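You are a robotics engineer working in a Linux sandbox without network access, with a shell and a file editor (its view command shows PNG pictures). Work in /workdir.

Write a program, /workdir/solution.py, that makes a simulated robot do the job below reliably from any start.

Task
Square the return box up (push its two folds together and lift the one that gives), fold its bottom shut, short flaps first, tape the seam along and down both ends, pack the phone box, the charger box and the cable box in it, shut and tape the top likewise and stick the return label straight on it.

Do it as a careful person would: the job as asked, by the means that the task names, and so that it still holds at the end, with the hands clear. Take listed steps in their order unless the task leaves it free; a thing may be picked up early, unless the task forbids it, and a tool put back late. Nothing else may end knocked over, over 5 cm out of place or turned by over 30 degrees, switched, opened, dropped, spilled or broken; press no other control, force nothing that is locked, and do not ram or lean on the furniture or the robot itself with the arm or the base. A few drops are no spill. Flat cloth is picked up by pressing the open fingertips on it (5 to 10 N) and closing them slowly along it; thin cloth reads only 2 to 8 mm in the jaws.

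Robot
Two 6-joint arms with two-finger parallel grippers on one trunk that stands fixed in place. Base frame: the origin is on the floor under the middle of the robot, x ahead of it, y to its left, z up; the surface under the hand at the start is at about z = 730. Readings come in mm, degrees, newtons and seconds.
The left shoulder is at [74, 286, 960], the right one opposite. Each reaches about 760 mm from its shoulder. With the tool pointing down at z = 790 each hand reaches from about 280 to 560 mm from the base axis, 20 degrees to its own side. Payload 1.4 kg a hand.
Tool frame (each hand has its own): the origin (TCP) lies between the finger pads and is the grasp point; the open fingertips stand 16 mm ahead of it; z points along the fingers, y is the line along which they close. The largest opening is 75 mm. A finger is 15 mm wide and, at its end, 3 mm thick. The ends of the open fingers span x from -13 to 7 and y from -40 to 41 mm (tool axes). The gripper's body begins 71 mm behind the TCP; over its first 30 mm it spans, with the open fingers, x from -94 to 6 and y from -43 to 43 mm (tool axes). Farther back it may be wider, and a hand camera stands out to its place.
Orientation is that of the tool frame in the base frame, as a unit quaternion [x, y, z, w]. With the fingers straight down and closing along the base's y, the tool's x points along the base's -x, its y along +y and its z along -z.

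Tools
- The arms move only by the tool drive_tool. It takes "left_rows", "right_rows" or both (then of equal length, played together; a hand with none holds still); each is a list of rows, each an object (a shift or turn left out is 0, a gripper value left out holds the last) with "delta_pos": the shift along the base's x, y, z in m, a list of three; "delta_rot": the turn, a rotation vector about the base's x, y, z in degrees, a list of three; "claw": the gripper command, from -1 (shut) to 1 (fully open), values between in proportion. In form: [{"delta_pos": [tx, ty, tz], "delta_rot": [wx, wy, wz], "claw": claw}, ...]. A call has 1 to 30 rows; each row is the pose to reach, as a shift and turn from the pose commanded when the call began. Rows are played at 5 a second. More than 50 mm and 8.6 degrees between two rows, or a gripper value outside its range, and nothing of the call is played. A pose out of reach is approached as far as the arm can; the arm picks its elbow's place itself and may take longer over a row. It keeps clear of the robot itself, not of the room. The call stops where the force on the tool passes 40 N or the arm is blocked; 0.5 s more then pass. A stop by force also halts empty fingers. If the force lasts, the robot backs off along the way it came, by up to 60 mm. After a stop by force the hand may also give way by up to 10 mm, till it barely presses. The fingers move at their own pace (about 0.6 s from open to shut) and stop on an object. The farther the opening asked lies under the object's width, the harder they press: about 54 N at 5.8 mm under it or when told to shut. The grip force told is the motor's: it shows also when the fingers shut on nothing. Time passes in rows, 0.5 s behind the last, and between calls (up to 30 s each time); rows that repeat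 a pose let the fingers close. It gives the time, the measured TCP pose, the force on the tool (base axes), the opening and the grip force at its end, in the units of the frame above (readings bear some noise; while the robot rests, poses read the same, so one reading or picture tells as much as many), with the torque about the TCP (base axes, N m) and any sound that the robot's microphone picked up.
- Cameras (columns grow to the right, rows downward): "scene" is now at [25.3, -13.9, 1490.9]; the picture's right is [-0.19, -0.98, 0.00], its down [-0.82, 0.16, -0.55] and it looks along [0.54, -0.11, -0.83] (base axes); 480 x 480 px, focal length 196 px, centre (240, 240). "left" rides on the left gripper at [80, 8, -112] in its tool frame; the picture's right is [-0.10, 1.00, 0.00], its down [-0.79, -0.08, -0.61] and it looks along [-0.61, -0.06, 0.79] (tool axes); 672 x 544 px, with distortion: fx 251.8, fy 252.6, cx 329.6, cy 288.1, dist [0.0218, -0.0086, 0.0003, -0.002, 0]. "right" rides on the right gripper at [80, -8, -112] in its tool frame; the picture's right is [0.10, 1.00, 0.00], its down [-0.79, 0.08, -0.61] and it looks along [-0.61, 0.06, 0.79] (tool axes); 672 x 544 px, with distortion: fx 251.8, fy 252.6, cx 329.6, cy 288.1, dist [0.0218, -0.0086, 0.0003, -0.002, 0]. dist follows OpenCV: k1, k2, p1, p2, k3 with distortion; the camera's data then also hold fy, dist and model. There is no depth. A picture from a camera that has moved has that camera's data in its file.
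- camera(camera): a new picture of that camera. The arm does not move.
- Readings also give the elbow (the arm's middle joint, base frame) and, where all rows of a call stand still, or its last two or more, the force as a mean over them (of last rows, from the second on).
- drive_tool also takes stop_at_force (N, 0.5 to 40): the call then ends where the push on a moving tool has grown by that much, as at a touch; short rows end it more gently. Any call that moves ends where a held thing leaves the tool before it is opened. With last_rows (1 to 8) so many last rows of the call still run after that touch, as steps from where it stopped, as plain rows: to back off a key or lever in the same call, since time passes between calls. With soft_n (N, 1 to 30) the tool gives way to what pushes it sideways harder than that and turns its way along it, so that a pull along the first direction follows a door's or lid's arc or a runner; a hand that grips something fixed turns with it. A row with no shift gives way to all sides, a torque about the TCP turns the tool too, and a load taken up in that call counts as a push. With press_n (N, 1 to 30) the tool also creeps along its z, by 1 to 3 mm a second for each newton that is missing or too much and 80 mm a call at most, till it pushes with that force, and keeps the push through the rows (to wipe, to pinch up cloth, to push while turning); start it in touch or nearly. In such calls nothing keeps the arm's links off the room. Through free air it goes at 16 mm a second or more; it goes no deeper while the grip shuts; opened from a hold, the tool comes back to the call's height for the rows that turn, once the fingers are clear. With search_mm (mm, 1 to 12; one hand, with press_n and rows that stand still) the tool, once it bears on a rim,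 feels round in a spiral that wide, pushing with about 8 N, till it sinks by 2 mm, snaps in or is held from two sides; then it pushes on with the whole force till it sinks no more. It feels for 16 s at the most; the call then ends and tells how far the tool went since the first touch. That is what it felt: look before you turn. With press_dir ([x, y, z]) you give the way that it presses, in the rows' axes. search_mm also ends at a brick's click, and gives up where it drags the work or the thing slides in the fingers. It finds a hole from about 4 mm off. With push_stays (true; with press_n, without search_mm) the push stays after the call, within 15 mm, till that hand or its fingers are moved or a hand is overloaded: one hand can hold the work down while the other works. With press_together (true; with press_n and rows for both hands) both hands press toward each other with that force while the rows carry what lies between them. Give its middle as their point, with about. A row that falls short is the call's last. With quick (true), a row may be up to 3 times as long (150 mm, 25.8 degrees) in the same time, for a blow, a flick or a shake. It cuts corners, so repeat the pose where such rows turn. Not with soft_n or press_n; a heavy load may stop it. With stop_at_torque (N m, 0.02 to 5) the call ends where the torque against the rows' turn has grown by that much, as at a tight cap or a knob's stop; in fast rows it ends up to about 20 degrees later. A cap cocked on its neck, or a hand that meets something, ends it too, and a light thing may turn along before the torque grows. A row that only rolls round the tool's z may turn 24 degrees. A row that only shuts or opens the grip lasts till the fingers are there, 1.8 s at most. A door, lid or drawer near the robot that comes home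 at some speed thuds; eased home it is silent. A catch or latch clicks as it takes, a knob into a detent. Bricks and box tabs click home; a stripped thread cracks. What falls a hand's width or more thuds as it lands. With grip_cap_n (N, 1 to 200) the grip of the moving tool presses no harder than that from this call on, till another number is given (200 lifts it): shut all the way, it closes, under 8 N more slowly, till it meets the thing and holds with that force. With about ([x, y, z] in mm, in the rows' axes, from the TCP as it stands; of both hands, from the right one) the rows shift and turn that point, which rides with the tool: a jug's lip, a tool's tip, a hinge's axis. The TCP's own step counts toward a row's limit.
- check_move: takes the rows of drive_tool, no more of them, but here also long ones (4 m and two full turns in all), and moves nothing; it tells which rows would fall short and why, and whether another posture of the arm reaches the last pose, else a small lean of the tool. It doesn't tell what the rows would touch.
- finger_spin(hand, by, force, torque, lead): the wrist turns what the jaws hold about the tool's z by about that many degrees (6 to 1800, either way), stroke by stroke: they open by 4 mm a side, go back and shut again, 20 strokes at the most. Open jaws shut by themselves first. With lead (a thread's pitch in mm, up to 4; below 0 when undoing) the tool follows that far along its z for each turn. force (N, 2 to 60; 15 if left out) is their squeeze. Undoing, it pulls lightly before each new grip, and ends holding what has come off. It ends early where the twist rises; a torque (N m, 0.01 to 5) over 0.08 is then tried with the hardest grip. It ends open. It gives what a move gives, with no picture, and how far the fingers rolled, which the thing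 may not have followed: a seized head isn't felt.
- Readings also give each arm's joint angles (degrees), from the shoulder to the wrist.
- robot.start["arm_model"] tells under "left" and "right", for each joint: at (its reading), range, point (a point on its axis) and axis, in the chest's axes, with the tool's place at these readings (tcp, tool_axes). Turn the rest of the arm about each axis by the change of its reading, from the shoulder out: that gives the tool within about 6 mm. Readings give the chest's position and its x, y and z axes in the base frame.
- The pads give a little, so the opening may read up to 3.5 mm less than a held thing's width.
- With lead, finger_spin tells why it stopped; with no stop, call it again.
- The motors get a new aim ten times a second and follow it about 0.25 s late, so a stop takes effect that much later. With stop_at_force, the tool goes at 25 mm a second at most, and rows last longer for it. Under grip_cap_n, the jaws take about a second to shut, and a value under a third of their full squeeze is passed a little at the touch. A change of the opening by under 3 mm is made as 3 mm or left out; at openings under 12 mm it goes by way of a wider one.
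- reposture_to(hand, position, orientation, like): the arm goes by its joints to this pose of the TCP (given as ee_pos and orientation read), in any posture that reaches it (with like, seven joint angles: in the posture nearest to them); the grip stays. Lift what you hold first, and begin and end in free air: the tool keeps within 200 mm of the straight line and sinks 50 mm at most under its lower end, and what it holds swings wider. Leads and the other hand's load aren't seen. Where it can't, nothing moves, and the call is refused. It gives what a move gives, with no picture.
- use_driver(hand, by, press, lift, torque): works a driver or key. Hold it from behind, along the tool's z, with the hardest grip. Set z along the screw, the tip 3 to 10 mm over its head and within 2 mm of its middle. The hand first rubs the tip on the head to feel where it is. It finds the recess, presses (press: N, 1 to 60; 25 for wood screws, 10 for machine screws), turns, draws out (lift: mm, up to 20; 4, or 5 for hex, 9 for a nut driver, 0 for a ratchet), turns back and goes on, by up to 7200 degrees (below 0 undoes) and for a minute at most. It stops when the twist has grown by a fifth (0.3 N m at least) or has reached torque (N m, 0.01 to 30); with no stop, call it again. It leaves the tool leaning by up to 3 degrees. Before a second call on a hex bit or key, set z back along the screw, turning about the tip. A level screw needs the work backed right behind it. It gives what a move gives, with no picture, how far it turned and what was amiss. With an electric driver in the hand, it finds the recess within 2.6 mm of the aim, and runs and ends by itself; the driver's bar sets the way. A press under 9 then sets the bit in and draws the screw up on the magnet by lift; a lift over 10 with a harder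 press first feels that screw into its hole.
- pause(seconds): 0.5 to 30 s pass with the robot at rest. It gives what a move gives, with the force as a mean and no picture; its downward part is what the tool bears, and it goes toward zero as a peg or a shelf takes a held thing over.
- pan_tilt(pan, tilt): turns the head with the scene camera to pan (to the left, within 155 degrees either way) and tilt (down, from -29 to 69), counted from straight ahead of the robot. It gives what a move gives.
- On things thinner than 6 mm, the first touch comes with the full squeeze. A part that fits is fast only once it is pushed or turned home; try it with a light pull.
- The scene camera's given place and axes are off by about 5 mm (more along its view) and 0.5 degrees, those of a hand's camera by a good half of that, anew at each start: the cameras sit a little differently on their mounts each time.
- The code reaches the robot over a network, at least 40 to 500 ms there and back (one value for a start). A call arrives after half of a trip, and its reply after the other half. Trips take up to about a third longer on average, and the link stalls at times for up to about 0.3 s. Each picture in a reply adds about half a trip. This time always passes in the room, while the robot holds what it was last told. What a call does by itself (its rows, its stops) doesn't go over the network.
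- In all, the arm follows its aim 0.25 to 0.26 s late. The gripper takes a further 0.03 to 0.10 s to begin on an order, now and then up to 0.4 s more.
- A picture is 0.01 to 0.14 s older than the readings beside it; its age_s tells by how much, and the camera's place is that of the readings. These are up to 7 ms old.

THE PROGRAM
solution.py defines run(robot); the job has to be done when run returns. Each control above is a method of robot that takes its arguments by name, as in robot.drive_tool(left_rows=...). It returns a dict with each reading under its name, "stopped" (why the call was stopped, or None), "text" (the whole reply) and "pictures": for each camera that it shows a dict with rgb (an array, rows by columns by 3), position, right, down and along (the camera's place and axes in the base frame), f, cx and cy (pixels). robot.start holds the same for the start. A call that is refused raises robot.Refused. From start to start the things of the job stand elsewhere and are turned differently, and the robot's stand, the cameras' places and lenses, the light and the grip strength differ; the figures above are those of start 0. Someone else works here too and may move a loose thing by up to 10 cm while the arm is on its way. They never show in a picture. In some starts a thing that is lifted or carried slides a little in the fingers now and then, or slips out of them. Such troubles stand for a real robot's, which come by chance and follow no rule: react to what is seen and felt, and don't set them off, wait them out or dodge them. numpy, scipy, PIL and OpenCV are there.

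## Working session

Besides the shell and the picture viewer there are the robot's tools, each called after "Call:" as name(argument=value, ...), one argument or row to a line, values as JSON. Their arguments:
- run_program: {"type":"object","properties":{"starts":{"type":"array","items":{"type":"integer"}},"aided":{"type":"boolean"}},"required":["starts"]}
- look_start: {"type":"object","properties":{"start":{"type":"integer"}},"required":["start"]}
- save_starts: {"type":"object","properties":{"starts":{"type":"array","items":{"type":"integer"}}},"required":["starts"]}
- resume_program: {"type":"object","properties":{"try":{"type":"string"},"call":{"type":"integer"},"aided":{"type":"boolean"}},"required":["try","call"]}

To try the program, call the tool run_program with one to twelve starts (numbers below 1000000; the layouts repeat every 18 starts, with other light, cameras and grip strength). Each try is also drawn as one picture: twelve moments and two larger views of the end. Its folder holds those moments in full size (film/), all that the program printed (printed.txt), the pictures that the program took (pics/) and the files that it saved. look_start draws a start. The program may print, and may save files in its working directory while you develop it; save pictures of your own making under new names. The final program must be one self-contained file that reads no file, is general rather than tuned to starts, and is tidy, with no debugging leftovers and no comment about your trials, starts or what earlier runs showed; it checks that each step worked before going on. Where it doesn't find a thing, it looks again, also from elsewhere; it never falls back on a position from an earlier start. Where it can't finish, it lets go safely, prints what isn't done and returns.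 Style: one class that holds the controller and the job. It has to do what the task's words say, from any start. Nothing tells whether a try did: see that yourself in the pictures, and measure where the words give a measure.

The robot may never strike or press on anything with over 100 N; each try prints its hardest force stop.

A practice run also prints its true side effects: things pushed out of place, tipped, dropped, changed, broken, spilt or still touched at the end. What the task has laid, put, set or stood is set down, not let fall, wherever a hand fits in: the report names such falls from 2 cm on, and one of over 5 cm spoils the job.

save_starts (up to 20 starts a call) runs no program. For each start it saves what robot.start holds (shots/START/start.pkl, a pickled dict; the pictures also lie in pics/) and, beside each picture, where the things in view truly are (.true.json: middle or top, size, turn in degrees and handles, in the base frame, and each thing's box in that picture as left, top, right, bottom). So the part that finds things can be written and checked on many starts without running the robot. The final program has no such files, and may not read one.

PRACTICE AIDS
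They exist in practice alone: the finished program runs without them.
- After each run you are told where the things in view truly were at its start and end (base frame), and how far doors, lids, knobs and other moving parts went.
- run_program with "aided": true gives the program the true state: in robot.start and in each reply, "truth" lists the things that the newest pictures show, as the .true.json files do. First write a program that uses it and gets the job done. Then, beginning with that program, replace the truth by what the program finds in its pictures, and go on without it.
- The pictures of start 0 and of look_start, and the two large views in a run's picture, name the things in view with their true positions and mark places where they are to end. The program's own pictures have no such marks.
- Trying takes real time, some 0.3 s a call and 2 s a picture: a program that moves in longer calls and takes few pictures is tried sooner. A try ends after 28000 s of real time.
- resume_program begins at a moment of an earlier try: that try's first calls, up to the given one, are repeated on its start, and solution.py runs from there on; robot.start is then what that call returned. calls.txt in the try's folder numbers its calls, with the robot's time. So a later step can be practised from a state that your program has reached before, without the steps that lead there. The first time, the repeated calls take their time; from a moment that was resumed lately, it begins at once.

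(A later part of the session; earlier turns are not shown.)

```bash
cd /workdir; cat src/d_see.py
```

```text
    # ------------------------------------------------------------ where things are
    def box_pose(self, state):
        """Middle and axes of the box; a lying one has its z toward the robot."""
        x, y, yaw, skew = state[:4]
        u, w = heading(yaw), heading(yaw + 90)
        if self.stance == "lying":
            return np.array([x, y, TABLE + 4 + 70 * sin(skew)]), np.column_stack([u, Z, -w])
        return np.array([x, y, TABLE + (48 if self.bottom_shut else 116)]), np.column_stack([u, w, Z])

    def parts(self, name, whole=False, state=None):
        """The thing as blocks. Its state is x, y and yaw; the box adds its skew and the angles of its four upper flaps."""
        state = self.things[name] if state is None else state
        if name == "box":
            return placed(box_parts(state[3], state[4:], 90 * self.bottom_shut), *self.box_pose(state))
        for hand, held in self.held.items():
            if held and held.name == name:
                return placed(placed(shape(name, whole), *self.in_hand(hand, state)), *tool_pose(hand, self.joints(hand)))
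        return placed(shape(name, whole), np.array([*state[:2], TABLE]), turned(state[2] * Z))

    def in_hand(self, hand, state=None):
        """Origin and axes of the held thing in those of the tool. Its state is how it has shifted and turned in the fingers."""
        held = self.held[hand]
        state = self.things[held.name] if state is None else state
        turn = turned(state[3:])
        return turn @ held.origin + state[:3], turn @ held.axes

    def picture(self, camera):
        """A new view, with the arms blanked out of it."""
        if not self.at_rest:
            self.now, self.at_rest = self.robot.pause(seconds=0.6), True
        shot = self.robot.camera(camera=camera)["pictures"][camera]
        left, _, right = np.linalg.svd(np.column_stack([shot["right"], shot["down"], shot["along"]]))
        rgb = cv2.GaussianBlur(np.asarray(shot["rgb"], np.float32), (0, 0), 0.7)
        view = SimpleNamespace(camera=camera, position=np.array(shot["position"], float), axes=left @ right, nudge=np.zeros(6), rgb=rgb,
                               focal=np.array([shot["f"], shot.get("fy", shot["f"])]), centre=np.array([shot["cx"], shot["cy"]]),
                               dist=shot.get("dist", np.zeros(5)))
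        if camera in HANDS:
            position, axes = tool_pose(camera, self.read_joints(camera))
            view.position, view.axes = (view.position - position) @ axes, axes.T @ view.axes
            view.joints = self.joints(camera) - self.offsets[camera]
        red, green, blue = np.log(rgb + 3).transpose(2, 0, 1)
        view.tones = np.dstack([red - green, blue - green, green])
        eye, hidden = self.eye(view), np.zeros(green.shape, np.uint8)
        for hand in HANDS:
            balls = arm_balls(hand, self.joints(hand), hand_balls(self.width(hand)))
            depths = (balls[:, :3] - eye[0]) @ eye[1][:, 2]
            for pixel, depth, radius in zip(project(view, eye, balls[:, :3]), depths, balls[:, 3] + (8 if hand == camera else 16)):
                if depth > radius + 15:
                    cv2.circle(hidden, pixel.astype(int), int(shot["f"] * radius / depth), 1, -1)
        view.tones[hidden > 0] = np.nan
        return view

    def eye(self, view):
        """The camera's place and axes, as far as they are known."""
        error = self.mounts[view.camera] + view.nudge
        position, axes = view.position + view.axes @ error[:3], view.axes @ turned(error[3:])
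        if view.camera not in HANDS:
            return position, axes
        tcp, tool = tool_pose(view.camera, view.joints + self.offsets[view.camera])
        return tcp + tool @ position, tool @ axes

    def marks(self, name, view, spacing):
        others = [part for other in self.things if other not in (name, "sticker") for part in self.parts(other, whole=True)]
        return outline(self.parts(name), others, self.eye(view)[0], spacing / view.focal[0])

    def find(self, name, view, but=()):
        """Search the whole table for a thing that lies on it; its best place, and how well that fits."""
        flat = self.parts(name, state=np.r_[0, 0, 0, 2, np.zeros(4)])
        height = max(centre[2] for centre, _, _ in flat)
        flat = [(centre * [1, 1, 0], axes, half + 30 * np.abs(axes[2])) for centre, axes, half in flat]
        grid = GRID + height * Z
        tones = self.against_table(view, grid)
        free = self.covered(view, grid, [self.table]) & ~self.covered(view, grid, self.obstacles(but=[name, *but]))
        tone = np.nan_to_num(np.clip(tones @ COLOURS[name], -0.5 * (name == "label"), 1)) * free
        tone = cv2.morphologyEx(tone, cv2.MORPH_CLOSE, np.ones((5, 5) if name == "phone" else (3, 3)))
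        size = 4 * int(max(np.linalg.norm(centre) + half[:2].max() for centre, _, half in flat) / 4) + 60
        patch = np.stack(np.meshgrid(*[np.arange(-size, size + 1, 4.0)] * 2, 0, 0, indexing="ij"), -1)[:, :, 0]
        best = -np.inf, None
        for yaw in np.arange(-180, 180 if name == "gun" else 0, 7.5):
            away = gap(patch, placed(flat, TCP, turned(yaw * Z)))
            inside, ring = away < 0, (away > 10) & (away < 30)
            fit = cv2.filter2D(tone, -1, inside / inside.sum() - ring / ring.sum())
            if fit.max() > best[0]:
                best = fit.max(), np.array([*grid[np.unravel_index(fit.argmax(), fit.shape)][:2], yaw])
        return best[::-1]

    def covered(self, view, grid, blocks):
        """Where on the grid the view shows one of the blocks."""
        eye, mask = self.eye(view), np.zeros(view.tones.shape[:2], np.float32)
        for centre, axes, half in blocks:
            corners = project(view, eye, centre + (np.array(list(itertools.product((-1, 1), repeat=3))) * (half + 3)) @ axes.T)
            cv2.fillConvexPoly(mask, cv2.convexHull(np.round(corners).astype(np.int32)), 1)
        return sample(mask, project(view, eye, grid)) > 0.5

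    def against_table(self, view, points):
        """The view's tones at the points, less that of the bare table."""
        middle = np.array(list(itertools.product(range(250, 680, 15), range(-500, 200, 15), [TABLE])))
        table, tones = (sample(view.tones, project(view, self.eye(view), where)) for where in (middle, points))
        return tones - np.nanmedian(table, axis=0)

    def map_table(self, view):
        """Take the table's rim from a view of it."""
        tones = np.nan_to_num(self.against_table(view, GRID + TABLE * Z), nan=9)
        bare = (np.abs(tones[..., 0] - tones[..., 1]) < 0.07) & (np.abs(tones[..., 2]) < 0.35)
        _, labels, stats, _ = cv2.connectedComponentsWithStats(cv2.morphologyEx(bare.astype(np.uint8), cv2.MORPH_OPEN, np.ones((5, 5))))
        points = GRID[labels == 1 + stats[1:, cv2.CC_STAT_AREA].argmax()]
        centre, size, yaw = cv2.minAreaRect(points[:, :2].astype(np.float32))
        self.table = block((*centre, TABLE), (size[0] - 24, size[1] - 24, 0), turned(yaw * Z))

    def seek(self, name, views, reach, swing):
        """Move a thing to where, within reach and swing of its place, its outline fits the views best."""
        state, step = self.things[name], max(reach / 8, 3.0)
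        shifts = np.array(list(itertools.product(*[np.arange(-reach, reach + 1, step)] * 2, [0])))
        turns, middle = np.linspace(-swing, swing, 2 * int(swing / 5) + 3), np.array([*state[:2], 0])
        score = np.zeros((len(turns), len(shifts))) - 0.5 * np.linalg.norm(shifts, axis=1) / reach - 0.5 * np.abs(turns[:, None]) / swing
        for view in views:
            marks, eye = self.marks(name, view, 5 if view.camera == "scene" else 20), self.eye(view)
            pairs = (marks.points + np.array([-1, 1])[:, None, None] * (step + 2) * marks.out)[:, marks.outer] - middle
            for row, turn in zip(score, turns):
                inner, outer = project(view, eye, (pairs @ turned(turn * Z).T + middle)[:, None] + shifts[:, None])
                row += np.nan_to_num(contrast(view, name, inner, outer), nan=0.25).sum(1)
        turn, shift = np.unravel_index(score.argmax(), score.shape)
        state[:3] += *shifts[shift, :2], turns[turn]
        return score.max()

    def align(self, view, names):
        """Turn the view's camera till the things' outlines fit it."""
        for span, step in ((7, 1.4), (1.4, 0.7)):
            (position, axes), nods = self.eye(view), np.arange(-span, span + 0.1, step)
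            turns = np.array(list(itertools.product(nods, nods, np.linspace(-0.7, 0.7, 5) * span)))
            score = -0.1 * np.linalg.norm(turns, axis=1)
            for name in names:
                marks = self.marks(name, view, 12)
                wide = np.radians(step) * np.linalg.norm(marks.points - position, axis=1, keepdims=True) * marks.out
                inner, outer = (project(view, (position, axes @ turned(turns)), marks.points + side * wide) for side in (-1, 1))
                score += np.nan_to_num(contrast(view, name, inner, outer), nan=0.25).sum(1)
            view.nudge[3:] += turns[score.argmax()]

    def mount_from_fingers(self, views):
        """What is known of a hand camera's mount, as mean and spread, from where it sees the open fingertips."""
        view, equations = views[0], []
        backdrop = np.sort([view.rgb[..., 1] for view in views], axis=0)[-2:].mean(0)
        for side in (-1, 1):
            tip = np.array([6.2, 38.5 * side, 15.5])
            guess = project(view, (view.position, view.axes), tip)
            patch = cv2.resize(cv2.getRectSubPix(backdrop, (35, 35), guess.tolist()), None, fx=4, fy=4, interpolation=cv2.INTER_CUBIC)
            rows, columns = np.nonzero(patch <= np.percentile(patch, (3, 60)).mean())
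            apex = guess + (np.array([columns[rows < rows.min() + 5].mean(), rows.min()]) - 69.5) / 4
            across = np.c_[np.eye(2), (view.centre - apex) / view.focal]
            equations += list(np.c_[across, across @ ((tip - view.position) @ view.axes)])
        equations = np.array(equations)
        shift, miss = np.linalg.lstsq(equations[:, :3], equations[:, 3], rcond=None)[:2]
        if miss.sum() > 1.5 or np.abs(shift).max() > 15:
            return np.zeros(6), np.array([2.5, 2.5, 5, 0.25, 0.25, 0.25])
        return np.r_[shift, 0, 0, 0], np.array([0.7, 0.7, 1.2, 0.25, 0.25, 0.25])

    def fit(self, views, spreads, reaches, calibrate=None):
        """Adjust the things, within the spreads given for their states, till their outlines lie on the views' edges.

        With calibrate (mean and spread of each camera's mount), the arms' offsets and the cameras' mounts are adjusted too.
        Gives, for each thing and view, the number of outline points that lie on an edge and the number in sight.
        """
        unknown = {name: (self.things[name], self.things[name].copy(), np.array(spread, float)) for name, spread in spreads.items()}
        for index, view in enumerate(views):
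            sway = [0.5, 0.5, 0.5, 0.05, 0.05, 0.05] if view.camera == "scene" else [1.2, 1.2, 1.2 if len(views) > 1 else 5, 0.25, 0.25, 0.25]
            unknown[index] = view.nudge, np.zeros(6), np.array(sway)
            if calibrate:
                unknown["mount", view.camera] = self.mounts[view.camera], *calibrate[view.camera]
            if calibrate and view.camera in HANDS:
                unknown["offset", view.camera] = self.offsets[view.camera], np.zeros(6), np.array([0.8, 0.9, 1.5, 2.5, 1.3, 2.1])
        ends = np.cumsum([len(value) for value, _, _ in unknown.values()])
        slots = {key: slice(end - len(unknown[key][0]), end) for key, end in zip(unknown, ends)}

        def varied(key, function):
            value, results = unknown[key][0], []
            for i in range(len(value)):
                value[i] += 0.01
                results.append(function())
                value[i] -= 0.01
            return results

        for reach in reaches:
            rows, misses, weights, tally = [], [], [], {name: np.zeros((len(views), 2)) for name in spreads}
            shapes = {name: (self.parts(name), varied(name, lambda: self.parts(name))) for name in spreads}
            for index, view in enumerate(views):
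                eye, span = self.eye(view), max(1.5, reach / 2) if view.camera == "scene" else reach
                eyes = {key: varied(key, lambda: self.eye(view)) for key in (index, ("mount", view.camera), ("offset", view.camera)) if key in unknown}
                for name, (parts, others) in shapes.items():
                    marks = self.marks(name, view, 3 if view.camera == "scene" else 6)
                    pixels = project(view, eye, marks.points)
                    normals = project(view, eye, marks.points + marks.out) - pixels
                    tangents = project(view, eye, marks.points + np.cross(marks.out, marks.points - eye[0]) / 300) - pixels
                    tangents /= np.linalg.norm(tangents, axis=1, keepdims=True) + 1e-9
                    normals -= tangents * (normals * tangents).sum(1, keepdims=True)
                    normals /= np.linalg.norm(normals, axis=1, keepdims=True) + 1e-9
                    miss, clear = find_edges(view, name, pixels, normals, marks.outer, span)
                    tally[name][index] = ((clear > 0.3) & (np.abs(miss) < 1.5) & marks.outer).sum(), (~np.isnan(clear) & marks.outer).sum()
                    row = np.zeros((len(pixels), ends[-1]))
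                    changed = {key: [project(view, other, marks.points) for other in eyes[key]] for key in eyes}
                    changed[name] = [project(view, eye, points_of(marks, other)) for other in others]
                    for key, results in changed.items():
                        row[:, slots[key]] = ((np.array(results) - pixels) * normals).sum(-1).T / 0.01
                    use = clear > 0.1
                    rows, misses, weights = rows + [row[use]], misses + [np.c_[miss, np.full(len(miss), span)][use]], weights + [clear[use]]
            rows, (misses, spans), weights = np.vstack(rows), np.vstack(misses).T, np.concatenate(weights)
            off, spread = (np.concatenate([part(*entry) for entry in unknown.values()]) for part in (lambda v, m, s: v - m, lambda v, m, s: s))
            change, loose = np.zeros(ends[-1]), np.zeros(ends[-1])
            for index in range(len(views)):
                loose[slots[index]] = 0.1
            for scale in (2, 1, 0.5, 0.3, 0.3):
                trust = 0.3 * weights / (1 + ((misses - rows @ change) / (scale * spans)) ** 2) ** 2
                firm = 1 / (spread ** 2 + loose * (off + change) ** 2 + 1e-8)
                change = np.linalg.solve(rows.T @ (rows * trust[:, None]) + np.diag(firm), rows.T @ (trust * misses) - firm * off)
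            for key, (value, _, _) in unknown.items():
                value += change[slots[key]]
        return tally

    def discover(self, name, view):
        """Look for a thing all over the table in one view; tell whether it was found."""
        state, fit = self.find(name, view)
        if fit > 0.45:
            self.things[name] = np.r_[state, 2, 0, 0, 0, 0] if name == "box" else state
            self.seek(name, [view], 12, 90 if name == "charger" else 12)
        return fit > 0.45

    def find_leaflet(self, view):
        trials = []
        for place in itertools.product((600, 800), (-400, -200, 0, 200)):
            self.things["leaflet"] = np.array([*place, -90.0])
            self.seek("leaflet", [view], 110, 15)
            trials.append((self.seek("leaflet", [view], 30, 6), self.things["leaflet"]))
        self.things["leaflet"] = max(trials, key=lambda trial: trial[0])[1]

    def face_carton(self, views):
        """Turn the flat carton's yaw, if need be, so that the slots between its upper flaps lie left of its middle."""
        state = self.things["box"]
        local = np.array(list(itertools.product((-25, 25), np.arange(-12, 13), np.r_[-108:-55:4, 56:109:4])))
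        points = np.c_[local[:, 0] + local[:, 1], local[:, 2], np.full(len(local), 9)] @ turned(state[2] * Z).T + [*state[:2], TABLE]
        light = np.ma.masked_invalid([sample(view.tones, project(view, self.eye(view), points))[:, 2] for view in views])
        lines = light.reshape(len(views), 2, 25, -1).mean(-1)
        if (lines.mean(-1) - lines.min(-1)).sum(0).argmax():
            state[2] = wrap(state[2] + 180)

    def calibrate(self, views):
        """Fit the arms' offsets, the cameras' mounts and the things' places to views from many postures."""
        mounts = {hand: self.mount_from_fingers([view for view in views if view.camera == hand]) for hand in HANDS}
        mounts["scene"] = np.zeros(6), np.array([2, 2, 4, 0.2, 0.2, 0.2])
        spreads = {name: np.pad([15, 15, 6], (0, len(state) - 3)) for name, state in self.things.items()}
        self.fit(views[:1], spreads, (6, 4, 3))
        for reaches in ((12, 8, 5, 3), (5, 3, 2, 2)):
            for view in views[1:]:
                view.nudge[:] = 0
                self.align(view, [name for name in self.things if name not in ("gun", "leaflet")])
            tally = self.fit(views, spreads, reaches, mounts)
        return tally

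    def survey(self):
        """Find everything, and learn from the same pictures where the hands and cameras truly are."""
        self.rebase()
        self.things.clear()
        self.park()
        self.now = self.robot.pan_tilt(pan=-12, tilt=58)
        views = [self.picture("scene")]
        self.map_table(views[0])
        self.find_leaflet(views[0])
        missing = [name for name in ("box", "gun", "label", "charger", "cable", "phone") if not self.discover(name, views[0])]
        for hand in HANDS:
            for q in SURVEY:
                self.assume(hand, q)
                views.append(self.picture(hand))
            self.park(hand)
        self.calibrate(views)
        for name in missing:
            if not any(self.discover(name, view) and self.measure(name, views, 20, 12) > FITS for view in views):
                raise RuntimeError(f"the {name} is nowhere to be seen")
        self.face_carton(views)
        self.surveyed = True

    def measure(self, name, views, reach, swing):
        """Fit a thing to the views from within reach and swing of its place; give the share of its outline that they bear out."""
        spread, spans = [12, 12, 8], (8, 5, 3, 2)
        if name in self.carried():
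            spread, spans = np.array([5, 1, 4, 1, 3, 1]) * reach / 24, (reach / 2, reach / 3, reach / 5, *spans)
        elif name == "box":
            stiff = self.sealed or self.things[name][3] < 10
            spread += [0 if stiff or self.bottom_shut else 8] + [0 if stiff else 10] * 4
        for view in views:
            view.nudge[:] = 0
        while reach > 15 and name not in self.carried():
            self.seek(name, views, reach, swing)
            reach, swing = reach / 5, swing / 5
        on_edge, in_sight = self.fit(views, {name: spread}, spans)[name].sum(0)
        self.share = on_edge / max(in_sight, 20), in_sight
        return on_edge / max(in_sight, 20)

    def look(self, name, cameras=CAMERAS):
        """Find a thing again, where it should be or farther off; give how far that is from where it should be."""
        expected, views = self.things[name].copy(), [self.picture(camera) for camera in cameras]
        for reach, swing in ((24, 12), (130, 90)):
            if self.measure(name, views, reach, swing) > FITS:
                return np.linalg.norm(self.things[name][:3] - expected[:3])
            self.things[name] = expected.copy()
        raise RuntimeError(f"the {name} is not where it should be")
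```

```bash
cd /workdir; cat src/e_hand.py src/g_job.py src/z_run.py
```

```text
    # ------------------------------------------------------------ moving things about
    def take(self, name, choose):
        """Grip a thing with the hand and the grasp, in the thing's own axes, that choose() gives; give these two."""
        for _ in range(3):
            hand, grasp = choose()
            self.travel(hand, above(on(self.things[name], grasp), HOVER))
            if self.look(name, [hand]) < 15:
                break
        else:
            raise RuntimeError(f"the {name} does not stay in its place")
        spot = on(self.things[name], grasp)
        self.go(step=20, **{hand: [above(spot, 35), spot]})
        width, force, weight, centre = GRIPS[name]
        if abs(self.grip(hand, 0, force) - width) > 4:
            raise RuntimeError(f"the fingers missed the {name}")
        position, axes = pose_of(grasp)
        origin = -(position + self.miss(hand)[2] * Z) @ axes
        balls = balls_of(placed(shape(name, whole=True), origin, axes.T))
        self.held[hand] = SimpleNamespace(name=name, origin=origin, axes=axes.T, weight=weight, centre=origin + centre @ axes,
                                          balls=balls, opening=grasp.opening, source=self.things[name])
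        self.homes.setdefault(name, self.things[name])
        self.things[name] = np.zeros(6)
        return hand, grasp

    def holding(self, hand, state, height=TABLE):
        """The spot at which the held thing has this state."""
        origin, axes = self.in_hand(hand)
        return on(state, Spot(TCP, axes.T, origin), height)

    def lower(self, hand, state, height=TABLE, opening=None):
        """From above its place, set the held thing down and let go of it."""
        held, spot = self.held[hand], self.holding(hand, state, height)
        self.go(step=25, **{hand: above(spot, 20)})
        self.go(step=8, **{hand: above(spot, 2)})
        self.held[hand], self.things[held.name] = None, np.array(state[:3], float)
        self.go(rows=3, **{hand: spot})
        self.grip(hand, opening or held.opening)

    def carry(self, hand, state, rise):
        """Lift the held thing, bring it to another place on the table and leave it there."""
        self.shift(hand, rise * Z, step=15, rows=3)
        self.travel(hand, above(self.holding(hand, state), rise))
        self.lower(hand, state)
        self.shift(hand, HOVER * Z)

    def can_take(self, hand, name, grasp, state=None, more=(), margin=5):
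        spot = on(self.things[name] if state is None else state, grasp)
        return self.can_reach(hand, [spot, above(spot, HOVER)], [*self.obstacles(but=[name]), *more], margin)

    def room_round(self, name, states):
        """The least gap between a thing, at any of these states, and the others."""
        return gap(np.array([balls_of(self.parts(name, True, state)) for state in states]), self.obstacles(but=[name])).min()

    def slide(self, name, goal, top, slack):
        """Slide a thing under pressing fingertips to within the slack (mm, degrees) of a goal (x, y, yaw)."""
        for _ in range(8):
            if near(self.things[name], goal, slack):
                return
            touches, way = self.plan_slide(name, goal, top, turn=slack[1] < 180)

            def tips(state, rise=0, push=TCP):
                return {hand: touch._replace(point=on(state, touch).point + rise * Z, push=push) for hand, touch in touches.items()}

            self.park(*(hand for hand in HANDS if hand not in touches))
            for hand, spot in tips(way[0], 60).items():
                self.travel(hand, spot)
            if self.look(name, ["scene", *touches]) > 15:
                continue
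            way += np.linspace(1, 0, len(way))[:, None] * (self.things[name][:3] - way[0])
            self.go(step=20, **tips(way[0], 4))
            self.go(rows=4, **tips(way[0], 0, -4.5 * Z))
            paths = {hand: [tips(state)[hand] for state in way] for hand in touches}
            self.go(step=14, **{hand: [b._replace(push=2.2 * unit(b.point - a.point) - 4.5 * Z) for a, b in zip(path, path[1:])] for hand, path in paths.items()})
            for _ in range(3):
                short = {hand: (path[-1].point - self.where(hand)) * [1, 1, 0] for hand, path in paths.items()}
                self.note("slid", *short.values())
                if np.abs([*short.values()]).max() > 3:
                    self.go(rows=3, **{hand: moved(self.aim[hand], short[hand]) for hand in touches})
            self.things[name][:3] = way[-1]
            self.go(rows=3, **tips(way[-1], 2))
            self.go(**tips(way[-1], 60))
            self.look(name, ["scene", *touches])
        raise RuntimeError(f"the {name} does not slide to its place")

    def plan_slide(self, name, goal, top, turn):
        """Fingertips on the thing (two turn it, one only draws it along) and a free way toward the goal."""
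        state, blocks = self.things[name], self.obstacles(but=[name])
        start, goal = state[:3], np.array([*goal[:2], state[2] + np.clip(wrap(goal[2] - state[2]), -50, 50)])
        across = (95 if top < 20 else 60) * heading(90 - (start[2] + goal[2]) / 2)
        plans = [({"left": across, "right": -across}, goal, 17)] * turn
        plans += [({hand: TCP}, np.r_[goal[:2], start[2]], count) for count in (17, 9) for hand in HANDS[::-1]]

        def room(way):
            return min(20, self.room_round(name, [np.r_[step, state[3:]] for step in way]))

        for points, end, count in plans:
            way = max(((np.linspace(start, end, 17) + np.outer(sin(np.linspace(0, 180, 17)), [*bulge, 0]))[:count]
                       for bulge in sorted(itertools.product(range(-90, 91, 30), repeat=2), key=np.linalg.norm)), key=lambda way: room(way[2:]))
            touches = {}
            for (hand, point), lean in itertools.product(points.items(), (22, 15, -10, 0, 8)):
                touch = Spot(point + top * Z, np.eye(3), opening=0)
                out = heading(bearing(on(way[count // 2], touch).point - [60, 300 * SIDE[hand], 0]))
                touch = touch._replace(axes=frame(sin(lean) * out - cos(lean) * Z, -out))
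                if self.can_reach(hand, [touch._replace(point=on(step, touch).point + rise * Z) for step in way[::4] for rise in (0, 60)], blocks):
                    touches[hand] = touch
            arms = [[arm_balls(hand, joints_for(hand, *pose_of(touch._replace(point=on(step, touch).point))), hand_balls(0)) for hand, touch in touches.items()]
                    for step in way[::4]]
            crowded = len(touches) == 2 and min(apart(*pair) for pair in arms) < self.elbow_room + 12
            if len(touches) == len(points) and not crowded and room(way[2:]) > min(15, room([start])):
                return touches, way
        raise RuntimeError(f"no hand can slide the {name}")

    # ------------------------------------------------------------ making room
    def packing_grasp(self, name, place=None):
        """The left hand's grasp with which an item fits into the box, if the hand can take it so where it lies, or with ease at a place."""
        pitch, off = PACKING[name][:2]
        grasps = [item_grasp(name, flip, pitch, 0, off) for flip in (0, 180)]
        open_box = block((*FILLING[:2], TABLE + 80), (226, 176, 160), turned(FILLING[2] * Z))
        more, margin = ([], 3) if place is None else ([open_box], 5)
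        return next((grasp for grasp in grasps if self.can_take("left", name, grasp, place, more, margin)), None)

    def lies_aside(self, name, place=None):
        """Whether an item is out of the way and can be packed from where it lies, or from a place."""
        return balls_of(self.parts(name, True, place))[:, 1].min() > ASIDE - 10 * (place is None) and self.packing_grasp(name, place)

    def plan_aside(self, name):
        """A grasp of the left hand and a place for the item beside the work, or None."""
        options = sorted(itertools.product((0, 180), range(-55, 56, 5), (0, -8, 8, -16, 16), (0, -12, 12, -24, 24)),
                         key=lambda option: np.abs(option) @ [0, 1, 5, 0.7])
        _, width, height = ITEMS[name]
        grasps = (item_grasp(name, *option) for option in options)
        grasps = (grasp for grasp in grasps if grasp.point[2] + abs(grasp.axes[2, 1]) * width / 2 < height - 11)
        places = sorted(itertools.product(range(330, 561, 15), range(ASIDE + 25, 420, 15), range(0, 360, 30)),
                        key=lambda place: np.hypot(place[0] - 330, 2 * (place[1] - ASIDE)))
        places = [np.array(place) for place in places if gap(np.array([[*place[:2], TABLE, 0]]), [self.table]) < 1]
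        for grasp in itertools.islice((grasp for grasp in grasps if self.can_take("left", name, grasp)), 0, 200, 20):
            for place in places:
                if self.can_take("left", name, grasp, place) and self.room_round(name, [place]) > 32 and self.lies_aside(name, place):
                    return grasp, place

    def set_aside(self, name):
        """Put an item where it is out of the way and can be packed from; tell whether the left hand could."""
        plan = self.plan_aside(name)

        def choose():
            nonlocal plan
            if not self.can_take("left", name, plan[0]):
                plan = self.plan_aside(name)
            if not plan:
                raise RuntimeError(f"the {name} is out of reach")
            return "left", plan[0]

        if plan:
            self.take(name, choose)
            self.carry("left", plan[1], 50)
            self.look(name, ["left"])
        return bool(plan)

    def bring_near(self, name):
        """Slide an item to where the left hand can take it."""
        state = self.things[name]
        shifts = sorted(itertools.product(range(-160, 161, 20), range(-160, 161, 20), [0]), key=np.linalg.norm)
        grasps = [item_grasp(name, flip, pitch, 0, 0) for flip in (0, 180) for pitch in (-15, 0, 15)]
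        for goal in state + shifts:
            if self.room_round(name, [goal]) > 25 and any(self.can_take("left", name, grasp, goal) for grasp in grasps):
                self.slide(name, goal, ITEMS[name][2], (20, 180))
                return self.park("right")
        raise RuntimeError(f"there is no room to bring the {name} to")

    def clear_table(self):
        """Put the items that are still to be packed aside."""
        for _ in range(8):
            strays = [name for name in ITEMS if name in self.things and not self.lies_aside(name)]
            if not strays:
                return
            if not any(self.set_aside(name) for name in strays):
                self.bring_near(strays[0])
        raise RuntimeError("the items are still in the way")

    def move_gun(self, goal, slack):
        """Move the tape gun to within the slack (mm, degrees) of a goal, in one go or more."""
        def choose():
            nonlocal end
            state = self.things["gun"]
            for part, (along, pitch, lean) in itertools.product((1, 0.85, 0.7, 0.5), options):
                grasp, end = gun_grasp(along, 180, pitch, lean), state + part * (goal - state)
                if self.can_take("right", "gun", grasp) and self.can_take("right", "gun", grasp, end):
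                    return "right", grasp
            raise RuntimeError("the tape gun is out of reach")

        options = sorted(itertools.product(range(-48, -130, -12), range(0, -46, -5), (0, -6, 6, -12, 12)),
                         key=lambda option: np.abs(option) @ [1, 0.4, 2])
        end = goal
        for _ in range(4):
            if near(self.things["gun"], goal, slack):
                return
            goal = np.r_[goal[:2], self.things["gun"][2] + wrap(goal[2] - self.things["gun"][2])]
            self.take("gun", choose)
            self.carry("right", end, 22)
            self.look("gun", ["right"])
        raise RuntimeError("the tape gun is not in its place")

    # ------------------------------------------------------------ the job
    def gun_is_back(self):
        return "gun" not in self.homes or "gun" not in self.carried() and near(self.things["gun"], self.homes["gun"], (25, 15))

    def put_gun_back(self):
        if self.sealed and self.room_round("gun", [self.homes["gun"]]) < 12:
            self.bring_box(TAPING)
        self.move_gun(self.homes["gun"], (20, 10))

    def undone(self):
        """What is left to do, in order, each with the step that does it."""
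        if not self.surveyed:
            return [("find the things, fold, pack, tape and label the box", self.survey)]
        skew, *flaps = self.things["box"][3:]
        bottom, lying, folded = not self.bottom_shut, self.stance == "lying", min(flaps) > LEANING
        steps = [(bottom and lying and skew < 65, "square the box up", self.square_up),
                 (bottom and lying, "stand the box bottom up", self.stand_up),
                 (bottom and not folded, "fold the bottom shut", self.crease),
                 (bottom and not self.sealed, "tape the bottom", self.seal),
                 (bottom, "turn the box over", self.lay_down),
                 (bottom or lying, "stand the box upright", self.stand_up),
                 *((name in self.things, f"pack the {name} box", functools.partial(self.pack, name)) for name in ITEMS),
                 (bottom or not folded, "fold the top shut", self.crease),
                 (bottom or not self.sealed, "tape the top", self.seal),
                 ("label" in self.things, "take the label", self.peel_label),
                 ("sticker" not in self.things, "lay the label on the box", self.lay_label),
                 (not self.labelled, "press the label on straight", self.press_label),
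                 (not self.gun_is_back(), "put the tape gun back", self.put_gun_back)]
        return [(what, step) for due, what, step in steps if due]

    def attempt(self, *steps):
        """Do the steps; give what went wrong, if anything did."""
        try:
            for step in steps:
                step()
        except (RuntimeError, ValueError, self.robot.Refused) as trouble:
            return trouble

    def work(self):
        """Do the job. Where a step goes wrong, get clear, look everything over and go on from what is seen."""
        tries, trouble = Counter(), None
        while self.undone() and tries[self.undone()[0][0]] < TRIES:
            what, step = self.undone()[0]
            tries[what] += 1
            trouble = self.attempt(step)
            if trouble:
                self.attempt(self.recover, self.review)
        if not self.gun_is_back() and self.attempt(self.put_gun_back):
            self.attempt(self.recover)
        for hand in HANDS:
            self.attempt(functools.partial(self.park, hand))
        if self.undone():
            print(f"Not done: {'; '.join(what for what, _ in self.undone())}.", f"Last trouble: {trouble}." * bool(trouble))
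        else:
            print("The box is folded, packed, taped and labelled.")

    def recover(self):
        """Take the hands off the work, and put what they carry back where it came from."""
        self.rebase()
        for hand in HANDS:
            with contextlib.suppress(RuntimeError):
                has_label = hand == "left" and self.swivel is not None
                if not self.held[hand] and not has_label and self.opening[hand] < self.width(hand) + 1:
                    self.grip(hand, min(OPEN, self.width(hand) + 22))
                rest = self.aim[hand]
                retreats = [above(rest, rise, back) for rise, back in ((50, 0),) * bool(self.held[hand]) + ((25, 55), (0, 55), (40, 0), (0, 25))]
                self.go(step=15, **{hand: next((spot for spot in retreats if joint_room(joints_for(hand, *pose_of(spot))) > 4), rest)})
        for hand in HANDS:
            with contextlib.suppress(RuntimeError):
                if self.held[hand]:
                    self.carry(hand, self.held[hand].source, 30)

    def review(self):
        """Look the table over for whatever may have moved."""
        if not self.surveyed:
            return
        self.park()
        view, lost = self.picture("scene"), {}
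        for name in (*ITEMS, "gun"):
            if name in self.things and name not in self.carried():
                lost[name] = self.things[name].copy()
                if self.measure(name, [view], 10, 8) > FITS:
                    del lost[name]
                else:
                    del self.things[name]
        for name, state in lost.items():
            if not self.discover(name, view):
                self.things[name] = state
        self.review_box()

    def review_box(self):
        """Find out how the box stands and how far it is folded."""
        self.watch()
        views, known, shut = [self.picture(camera) for camera in CAMERAS], self.things["box"], self.bottom_shut
        forms = [(self.stance, shut, known[3:])]
        if self.sealed:
            forms += [("lying", True, (90, 0, 0, 0, 0))] * (not shut)
        else:
            forms += [("lying", shut, (skew, 0, 0, 0, 0)) for skew in ((90,) if shut else (2, 25, 55, 85))]
            forms += [("standing", shut, (90 if shut or any(flaps) else 82, *flaps)) for flaps in FOLDS]
        fits = []
        for self.stance, self.bottom_shut, form in forms:
            self.things["box"] = np.r_[known[:3], form]
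            fits.append((self.measure("box", views, 150, 60) + 0.03 * (not fits), self.stance, self.bottom_shut, self.things["box"]))
        self.note("review", *["%.2f %s %s;" % (fit[0], fit[1][0], ints(fit[3][3:])) for fit in sorted(fits, key=lambda fit: -fit[0])[:2]])
        _, self.stance, self.bottom_shut, self.things["box"] = max([(FITS, forms[0][0], shut, known), *fits], key=lambda fit: fit[0])
        self.sealed &= self.stance == "standing"


def run(robot):
    Packer(robot).work()
```

```bash
cd /workdir; sed -n 1,260p src/f_box.py
```

```text
    # ------------------------------------------------------------ the box
    def expect(self, hand, limit, what):
        if np.linalg.norm(self.miss(hand)) > limit:
            raise RuntimeError(f"the {hand} hand lost {what}")

    def see_box(self):
        self.watch()
        self.look("box")

    def approach(self, **spots):
        """Bring the hands to spots by the box."""
        for hand, spot in spots.items():
            self.travel(hand, spot)
        self.confirm_box()

    def confirm_box(self):
        """Make sure that the box is still where it was last seen."""
        known = self.things["box"].copy()
        for cameras in (["scene"], CAMERAS):
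            with contextlib.suppress(RuntimeError):
                if self.look("box", cameras) < 18:
                    self.things["box"] = known
                    return
            self.things["box"] = known.copy()
        raise RuntimeError("the box has been moved")

    def bring_box(self, goal, slack=(25, 8)):
        """Bring the box to within the slack (mm, degrees) of a goal, if it is not there."""
        if self.sealed or self.stance == "lying":
            return self.slide("box", goal, balls_of(self.parts("box"))[:, 2].max() + 2 - TABLE, (slack[0], 180))
        for _ in range(4):
            if near(self.things["box"], goal, slack):
                return
            self.draw_box(goal)
        raise RuntimeError("the box does not come to its place")

    def draw_box(self, goal):
        """Draw the open box toward the goal by one of its long flaps."""
        start = self.things["box"][:3].copy()
        from_above = Spot(np.array([-45, -77, 58.0]), frame(0.9 * X + 0.2 * Y - Z, -X), TCP, 45)
        grasps = [from_above] * int(self.flap("near") < LEANING) + [long_spot(1, self.flap("far")), long_spot(-1, self.flap("near"))]
        for part, grasp in itertools.product((1, 0.5), grasps):
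            way = start + np.outer(np.linspace(0, part, 20), np.r_[goal[:2] - start[:2], wrap(goal[2] - start[2])])
            if self.can_reach("left", [self.rim(above(grasp, 0, back), state) for state in way[::19] for back in (0, 55)], self.obstacles(but=["box"])):
                break
        else:
            raise RuntimeError("the box is out of reach")
        self.approach(left=self.rim(above(grasp, 10, 55)))
        self.pinch("left", self.rim(grasp))
        self.go(step=12, turn=3, left=[self.rim(grasp._replace(opening=0), state) for state in way[1:]])
        self.things["box"][:3] = way[-1]
        self.unpinch("left", 0, 55)
        self.see_box()

    def square_up(self):
        """Push the flat carton's two folds together and lift the right one over, till the carton stays open as a tube."""
        self.clear_table()
        self.slide("box", SQUARING, 11, (15, 6))
        self.move_gun(GUN_STAND, (25, 8))
        self.see_box()
        flat = self.things["box"].copy()
        stop = Spot(-169 * X + 2 * Z, frame(sin(56) * X - cos(56) * Z, -Y), opening=0)
        fork = Spot(174 * X + 2 * Z, turned(-10 * Z) @ frame(-sin(48) * X - cos(48) * Z, -Y), TIP - 3 * Y, 6)

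        def fold(angle, push=TCP):
            return on(flat, fork._replace(point=25 * X + 4 * Z + 140 * (cos(angle) * X + sin(angle) * Z), at=TIP + 5 * Y, push=push))

        self.approach(left=on(flat, moved(stop, -16 * X + 45 * Z)), right=on(flat, moved(fork, 16 * X + 45 * Z)))
        self.go(step=15, left=on(flat, moved(stop, -12 * X + 3 * Z)), right=on(flat, moved(fork, 12 * X + 3 * Z)))
        for away, inward, down in ((12, 0, 2), (12, 0, 2), (0, 1, 2.5), (0, 6, 3)):
            self.go(rows=4, left=on(flat, moved(stop, -away * X, push=inward * X - down * Z)),
                    right=on(flat, moved(fork, away * X, push=-inward * X - 1.5 * Z)))
            self.note("touch")
        for angle, force in ((12, 10), (15, 14), (30, 12), (50, 7), (70, 5), (90, 4), (108, 4)):
            chord = force * unit((190 + 140 * cos(angle)) * X + 140 * sin(angle) * Z)
            self.go(step=10, rows=3, left=on(flat, stop._replace(push=chord[0] * X - 2.5 * Z)), right=fold(angle, -chord))
            self.note("sq", angle)
            if angle >= 30:
                self.expect("right", 30, "the carton's fold")
        self.go(rows=4, left=on(flat, stop), right=fold(110, -8 * Z))
        self.go(left=[on(flat, moved(stop, -away * X + rise * Z)) for away, rise in ((25, 30), (90, 85), (160, 140))])
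        for angle, force in ((125, 6), (144, 4), (144, 4), (125, 2), (105, 1), (95, 0)):
            self.go(step=10, rows=3, right=fold(angle, -force * Z))
        self.shift("right", 60 * heading(flat[2]) + 40 * Z, step=10)
        self.things["box"][:4] = *(flat[:2] - 95 * heading(flat[2])[:2]), flat[2], 85
        self.see_box()

    def stand_up(self):
        """Pinch the lying box's upper near flap, hang the box from it and stand it with that end up."""
        place, goal, deep, swivel = (LYING, FILLING, 50, -22) if self.bottom_shut else (SQUARED, FOLDING, 116, 0)
        self.bring_box(place, (45, 180))
        state = self.things["box"].copy()
        hinge = 70 * cos(state[3]) * X - 46 * Y + (6 + 140 * sin(state[3])) * Z

        def tool(pitch):
            return frame(cos(pitch) * Y - sin(pitch) * Z, X) @ turned(swivel * Y)

        def arc(angle, pitch=80, rise=0):
            return on(goal, Spot(np.hypot(144, 104 + deep) * (sin(angle) * Y + cos(angle) * Z) - 72 * Y + rise * Z, tool(pitch), TCP, None, 0.6 * Z))

        axes, droop = tool(38), state[7]
        edge = hinge - 70 * (cos(droop) * Y + sin(droop) * Z) - 2 * Z
        bite = Spot(edge + 15 * axes[:, 2] + 13 * axes[:, 1] * np.sign(axes[2, 1]), axes, TCP, 66)
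        self.approach(right=on(state, above(bite, 35, 55)))
        self.go(step=15, right=[on(state, above(bite, 0, back)) for back in (52, 0)])
        self.grip("right", 0, 40)
        self.note("at")
        lifted = Spot(hinge - 43 * Y + 60 * Z, axes, TCP, 0)
        self.go(rows=8, right=on(state, lifted))
        self.note("bite")
        if not 1 < self.grip("right", 0, 40) < 8:
            raise RuntimeError("the fingers missed the flap")
        hung = Spot(lifted.point + 20 * Y + (25 if self.bottom_shut else 55) * Z, tool(48), TCP, None, 1.3 * Z)
        self.go(step=12, right=on(state, hung))
        self.go(step=15, turn=4, right=arc(6, 78, 15)._replace(push=1.3 * Z))
        self.go(step=10, right=[arc(angle) for angle in np.linspace(6, np.degrees(np.arctan2(144, 104 + deep)), 4)])
        self.go(rows=2, right=self.aim["right"]._replace(push=TCP))
        self.grip("right", 26)
        self.stance, self.things["box"] = "standing", np.r_[goal, state[3], 0, 0, 0, 0]
        self.go(right=on(goal, Spot(62 * Y + (149 + deep) * Z, tool(68), TCP)))
        self.see_box()

    def rim(self, spot, state=None):
        """A spot given from the middle of the standing box's rim, in the base frame. A skewed box is taken as squared up on its near wall."""
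        if state is None:
            x, y, yaw, skew = self.things["box"][:4]
            state = np.array([x, y, yaw]) + 72 * (heading(yaw + 90) - heading(yaw + skew))
        return on(state, spot, TABLE + (90 if self.bottom_shut else 158))

    def flap(self, name):
        return self.things["box"][4 + FLAPS.index(name)]

    def set_flaps(self, **angles):
        for name, angle in angles.items():
            self.things["box"][4 + FLAPS.index(name)] = angle

    def pinch(self, hand, spot):
        """Close the fingers on a flap."""
        self.go(step=20, **{hand: spot})
        if not 1 < self.grip(hand, 0) < 8:
            raise RuntimeError("the fingers missed the flap")

    def unpinch(self, hand, rise=25, back=60):
        self.go(rows=2, **{hand: self.aim[hand]._replace(push=TCP, opening=None)})
        self.grip(hand, 30)
        self.go(**{hand: above(self.aim[hand]._replace(opening=None), rise, back)})

    def press_short(self, side, upto, holder):
        """Push a short flap over with closed fingers, while the other hand steadies the box."""
        hand, angles = OTHER[holder], np.arange(0, upto + 1, 5)
        pushes = [short_spot(side, angle, force=np.interp(angle, (0, 25, 40, 65, 95), (0, 5, 6, 6, 4.3))) for angle in angles]
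        brace = side * heading(self.things["box"][2])
        holds = [self.aim[holder]._replace(opening=0, push=np.interp(angle, (0, 20, 45, 75), (0, 3.4, 3, 0)) * brace) for angle in angles]
        self.go(rows=2, **{hand: [self.rim(spot) for spot in pushes], holder: holds})
        self.note("short")
        self.expect(hand, 20, "the short flap")

    def crease_right(self):
        """Overbend the right flap, so that it stays leaning in."""
        steady = self.rim(Spot(np.array([-45, -72, 58.0]), frame(X - Z, -X), TCP, 45))
        self.approach(left=above(steady, 25, 60), right=self.rim(moved(short_spot(1, 0, 22, lean=0.45), 10 * X + 50 * Z)))
        self.pinch("left", steady)
        self.go(step=20, right=self.rim(short_spot(1, 0, 18)))
        self.press_short(1, 105, "left")
        self.go(right=[self.rim(short_spot(1, angle)) for angle in (100, 85, 70, 55)] + [self.rim(short_spot(1, 0, -20, 100, lean=0.35))])
        self.unpinch("left")
        self.things["box"][:4] = *self.rim(Spot(TCP, np.eye(3))).point[:2], self.things["box"][2], 90
        self.set_flaps(right=55)

    def fold_shorts(self):
        """Fold the left flap in, and hold both short flaps down under the right hand's open fingers."""
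        steady = self.rim(Spot(np.array([45, -72, 58.0]), frame(0.3 * X - Z, -X), TCP, 45))
        self.approach(right=above(steady, 60), left=self.rim(above(short_spot(-1, 0, 25), 50)))
        self.go(step=20, left=self.rim(short_spot(-1, 0, 25)))
        self.pinch("right", steady)
        self.press_short(-1, 100, "right")
        self.go(left=[self.rim(short_spot(-1, 100, rho=rho, force=245 / rho)) for rho in (50, 44, 38)])
        self.unpinch("right", 55, 0)
        astride = [moved(short_spot(1, angle, force=np.interp(angle, (50, 100), (0, 3.4)), lean=0.45), 77 * Y - 38 * X, opening=OPEN)
                   for angle in range(30, 101, 5)]
        self.go(right=[self.rim(spot) for spot in (above(astride[0], 55), *astride)])
        hold = Spot(30 * Y - 2 * Z, astride[0].axes, push=-6.9 * Z)
        self.go(step=15, left=moved(self.aim["left"], 70 * Z - 60 * heading(self.things["box"][2]), push=TCP), right=self.rim(hold))
        self.note("held")
        self.expect("right", 20, "the short flaps")
        self.set_flaps(left=100, right=100)

    def fold_long(self, side, goal):
        """Pinch a long flap (-1 near, 1 far) at its left end, overbend it, and draw the box by it to the goal."""
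        name = "near" if side < 0 else "far"
        ready = self.rim(above(long_spot(side, self.flap(name)), 0, 55))
        self.travel("left", ready) if side < 0 else self.approach(left=ready)
        self.pinch("left", self.rim(long_spot(side, self.flap(name))))
        self.note("pinched")
        self.go(left=[self.rim(long_spot(side, angle)._replace(opening=0, push=-3 * Z)) for angle in np.linspace(self.flap(name), 76, 17)[1:]])
        self.set_flaps(**{name: 76})
        self.note("long")
        if side < 0:
            self.shift("right", 100 * Z, step=25)
            self.watch("right")
        else:
            self.go(rows=15, left=self.aim["left"])
        leaning = [long_spot(side, angle)._replace(opening=0) for angle in np.linspace(76, 42, 6)[1:]]
        self.go(left=[self.rim(spot) for spot in leaning])
        self.go(step=10, turn=3, left=self.rim(leaning[-1], goal))
        self.things["box"][:3] = goal
        self.set_flaps(left=86, right=86, **{name: 42})
        self.unpinch("left", 0, 55)

    def crease(self):
        """Fold the upper flaps in, the short ones first, so far that they stay leaning in."""
        if self.flap("near") < LEANING:
            self.bring_box(FOLDING)
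            if self.flap("right") < 30:
                self.crease_right()
                self.see_box()
            if self.flap("right") < 30:
                raise RuntimeError("the right flap springs back")
            self.fold_shorts()
            self.fold_long(-1, FOLDING)
            self.see_box()
        if self.flap("far") < LEANING < self.flap("near"):
            self.bring_box(FOLDING, (40, 12))
            self.fold_long(1, TAPING)
            self.see_box()
        if min(self.things["box"][4:]) < LEANING:
            raise RuntimeError("a flap springs back")

    # ------------------------------------------------------------ the tape
    def roller(self, along, rise, tilt, onward=0, down=0):
        """The gun's roller so far along the seam from right to left and so high over the top, pushing on and down."""
        origin, axes = self.in_hand("right")
        gun = frame(-Y, sin(tilt) * X - cos(tilt) * Z)
        return self.rim(Spot(self.trim - along * X + (6 + rise) * Z, gun @ axes.T, origin + axes @ ROLLER, None, -onward * X - down * Z))

    def roll(self, *pose, feel=TCP, step=10, **options):
        """Lead the roller on and steer it over the seam. Along feel it bears on the box, which tells where that face is."""
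        self.go(step=step, right=self.roller(*pose), **options)
        miss = self.miss("right") @ turned(self.things["box"][2] * Z)
        self.note("roll", pose, self.trim.round())
        self.trim += np.clip(miss * feel - 0.6 * (miss + self.trim) * Y, -10, 10)

    def hold_longs(self):
        """Press both long flaps shut under the left hand's two fingertips."""
        def hold(rise, opening=OPEN, force=0, along=-60):
            return self.rim(Spot(along * X + (8 + rise) * Z, frame(sin(42) * X - cos(42) * Z, -X), np.array([3, 0, 16.0]), opening, -force * Z))

        self.approach(left=hold(85, along=-80))
        self.go(step=15, left=[hold(60), hold(35)])
        self.go(left=[hold(35 - 33 * t, OPEN - 32 * t, 8 * t) for t in np.linspace(0, 1, 10)[1:]] + [hold(2, 39, 9), hold(2, 36, 10), hold(2, 32, 10.3)])
        self.note("hold")
        self.expect("left", 20, "the long flaps")
        self.set_flaps(left=92, right=92, near=88, far=88)

    def tape(self):
        """Lay one strip of tape up the right end, along the seam and down the left end, and cut it."""
        tail = 46 if self.bottom_shut else 57
        self.move_gun(GUN_STAND, (25, 8))
        self.take("gun", lambda: ("right", gun_grasp(-48, 0, 12, 0)))
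```

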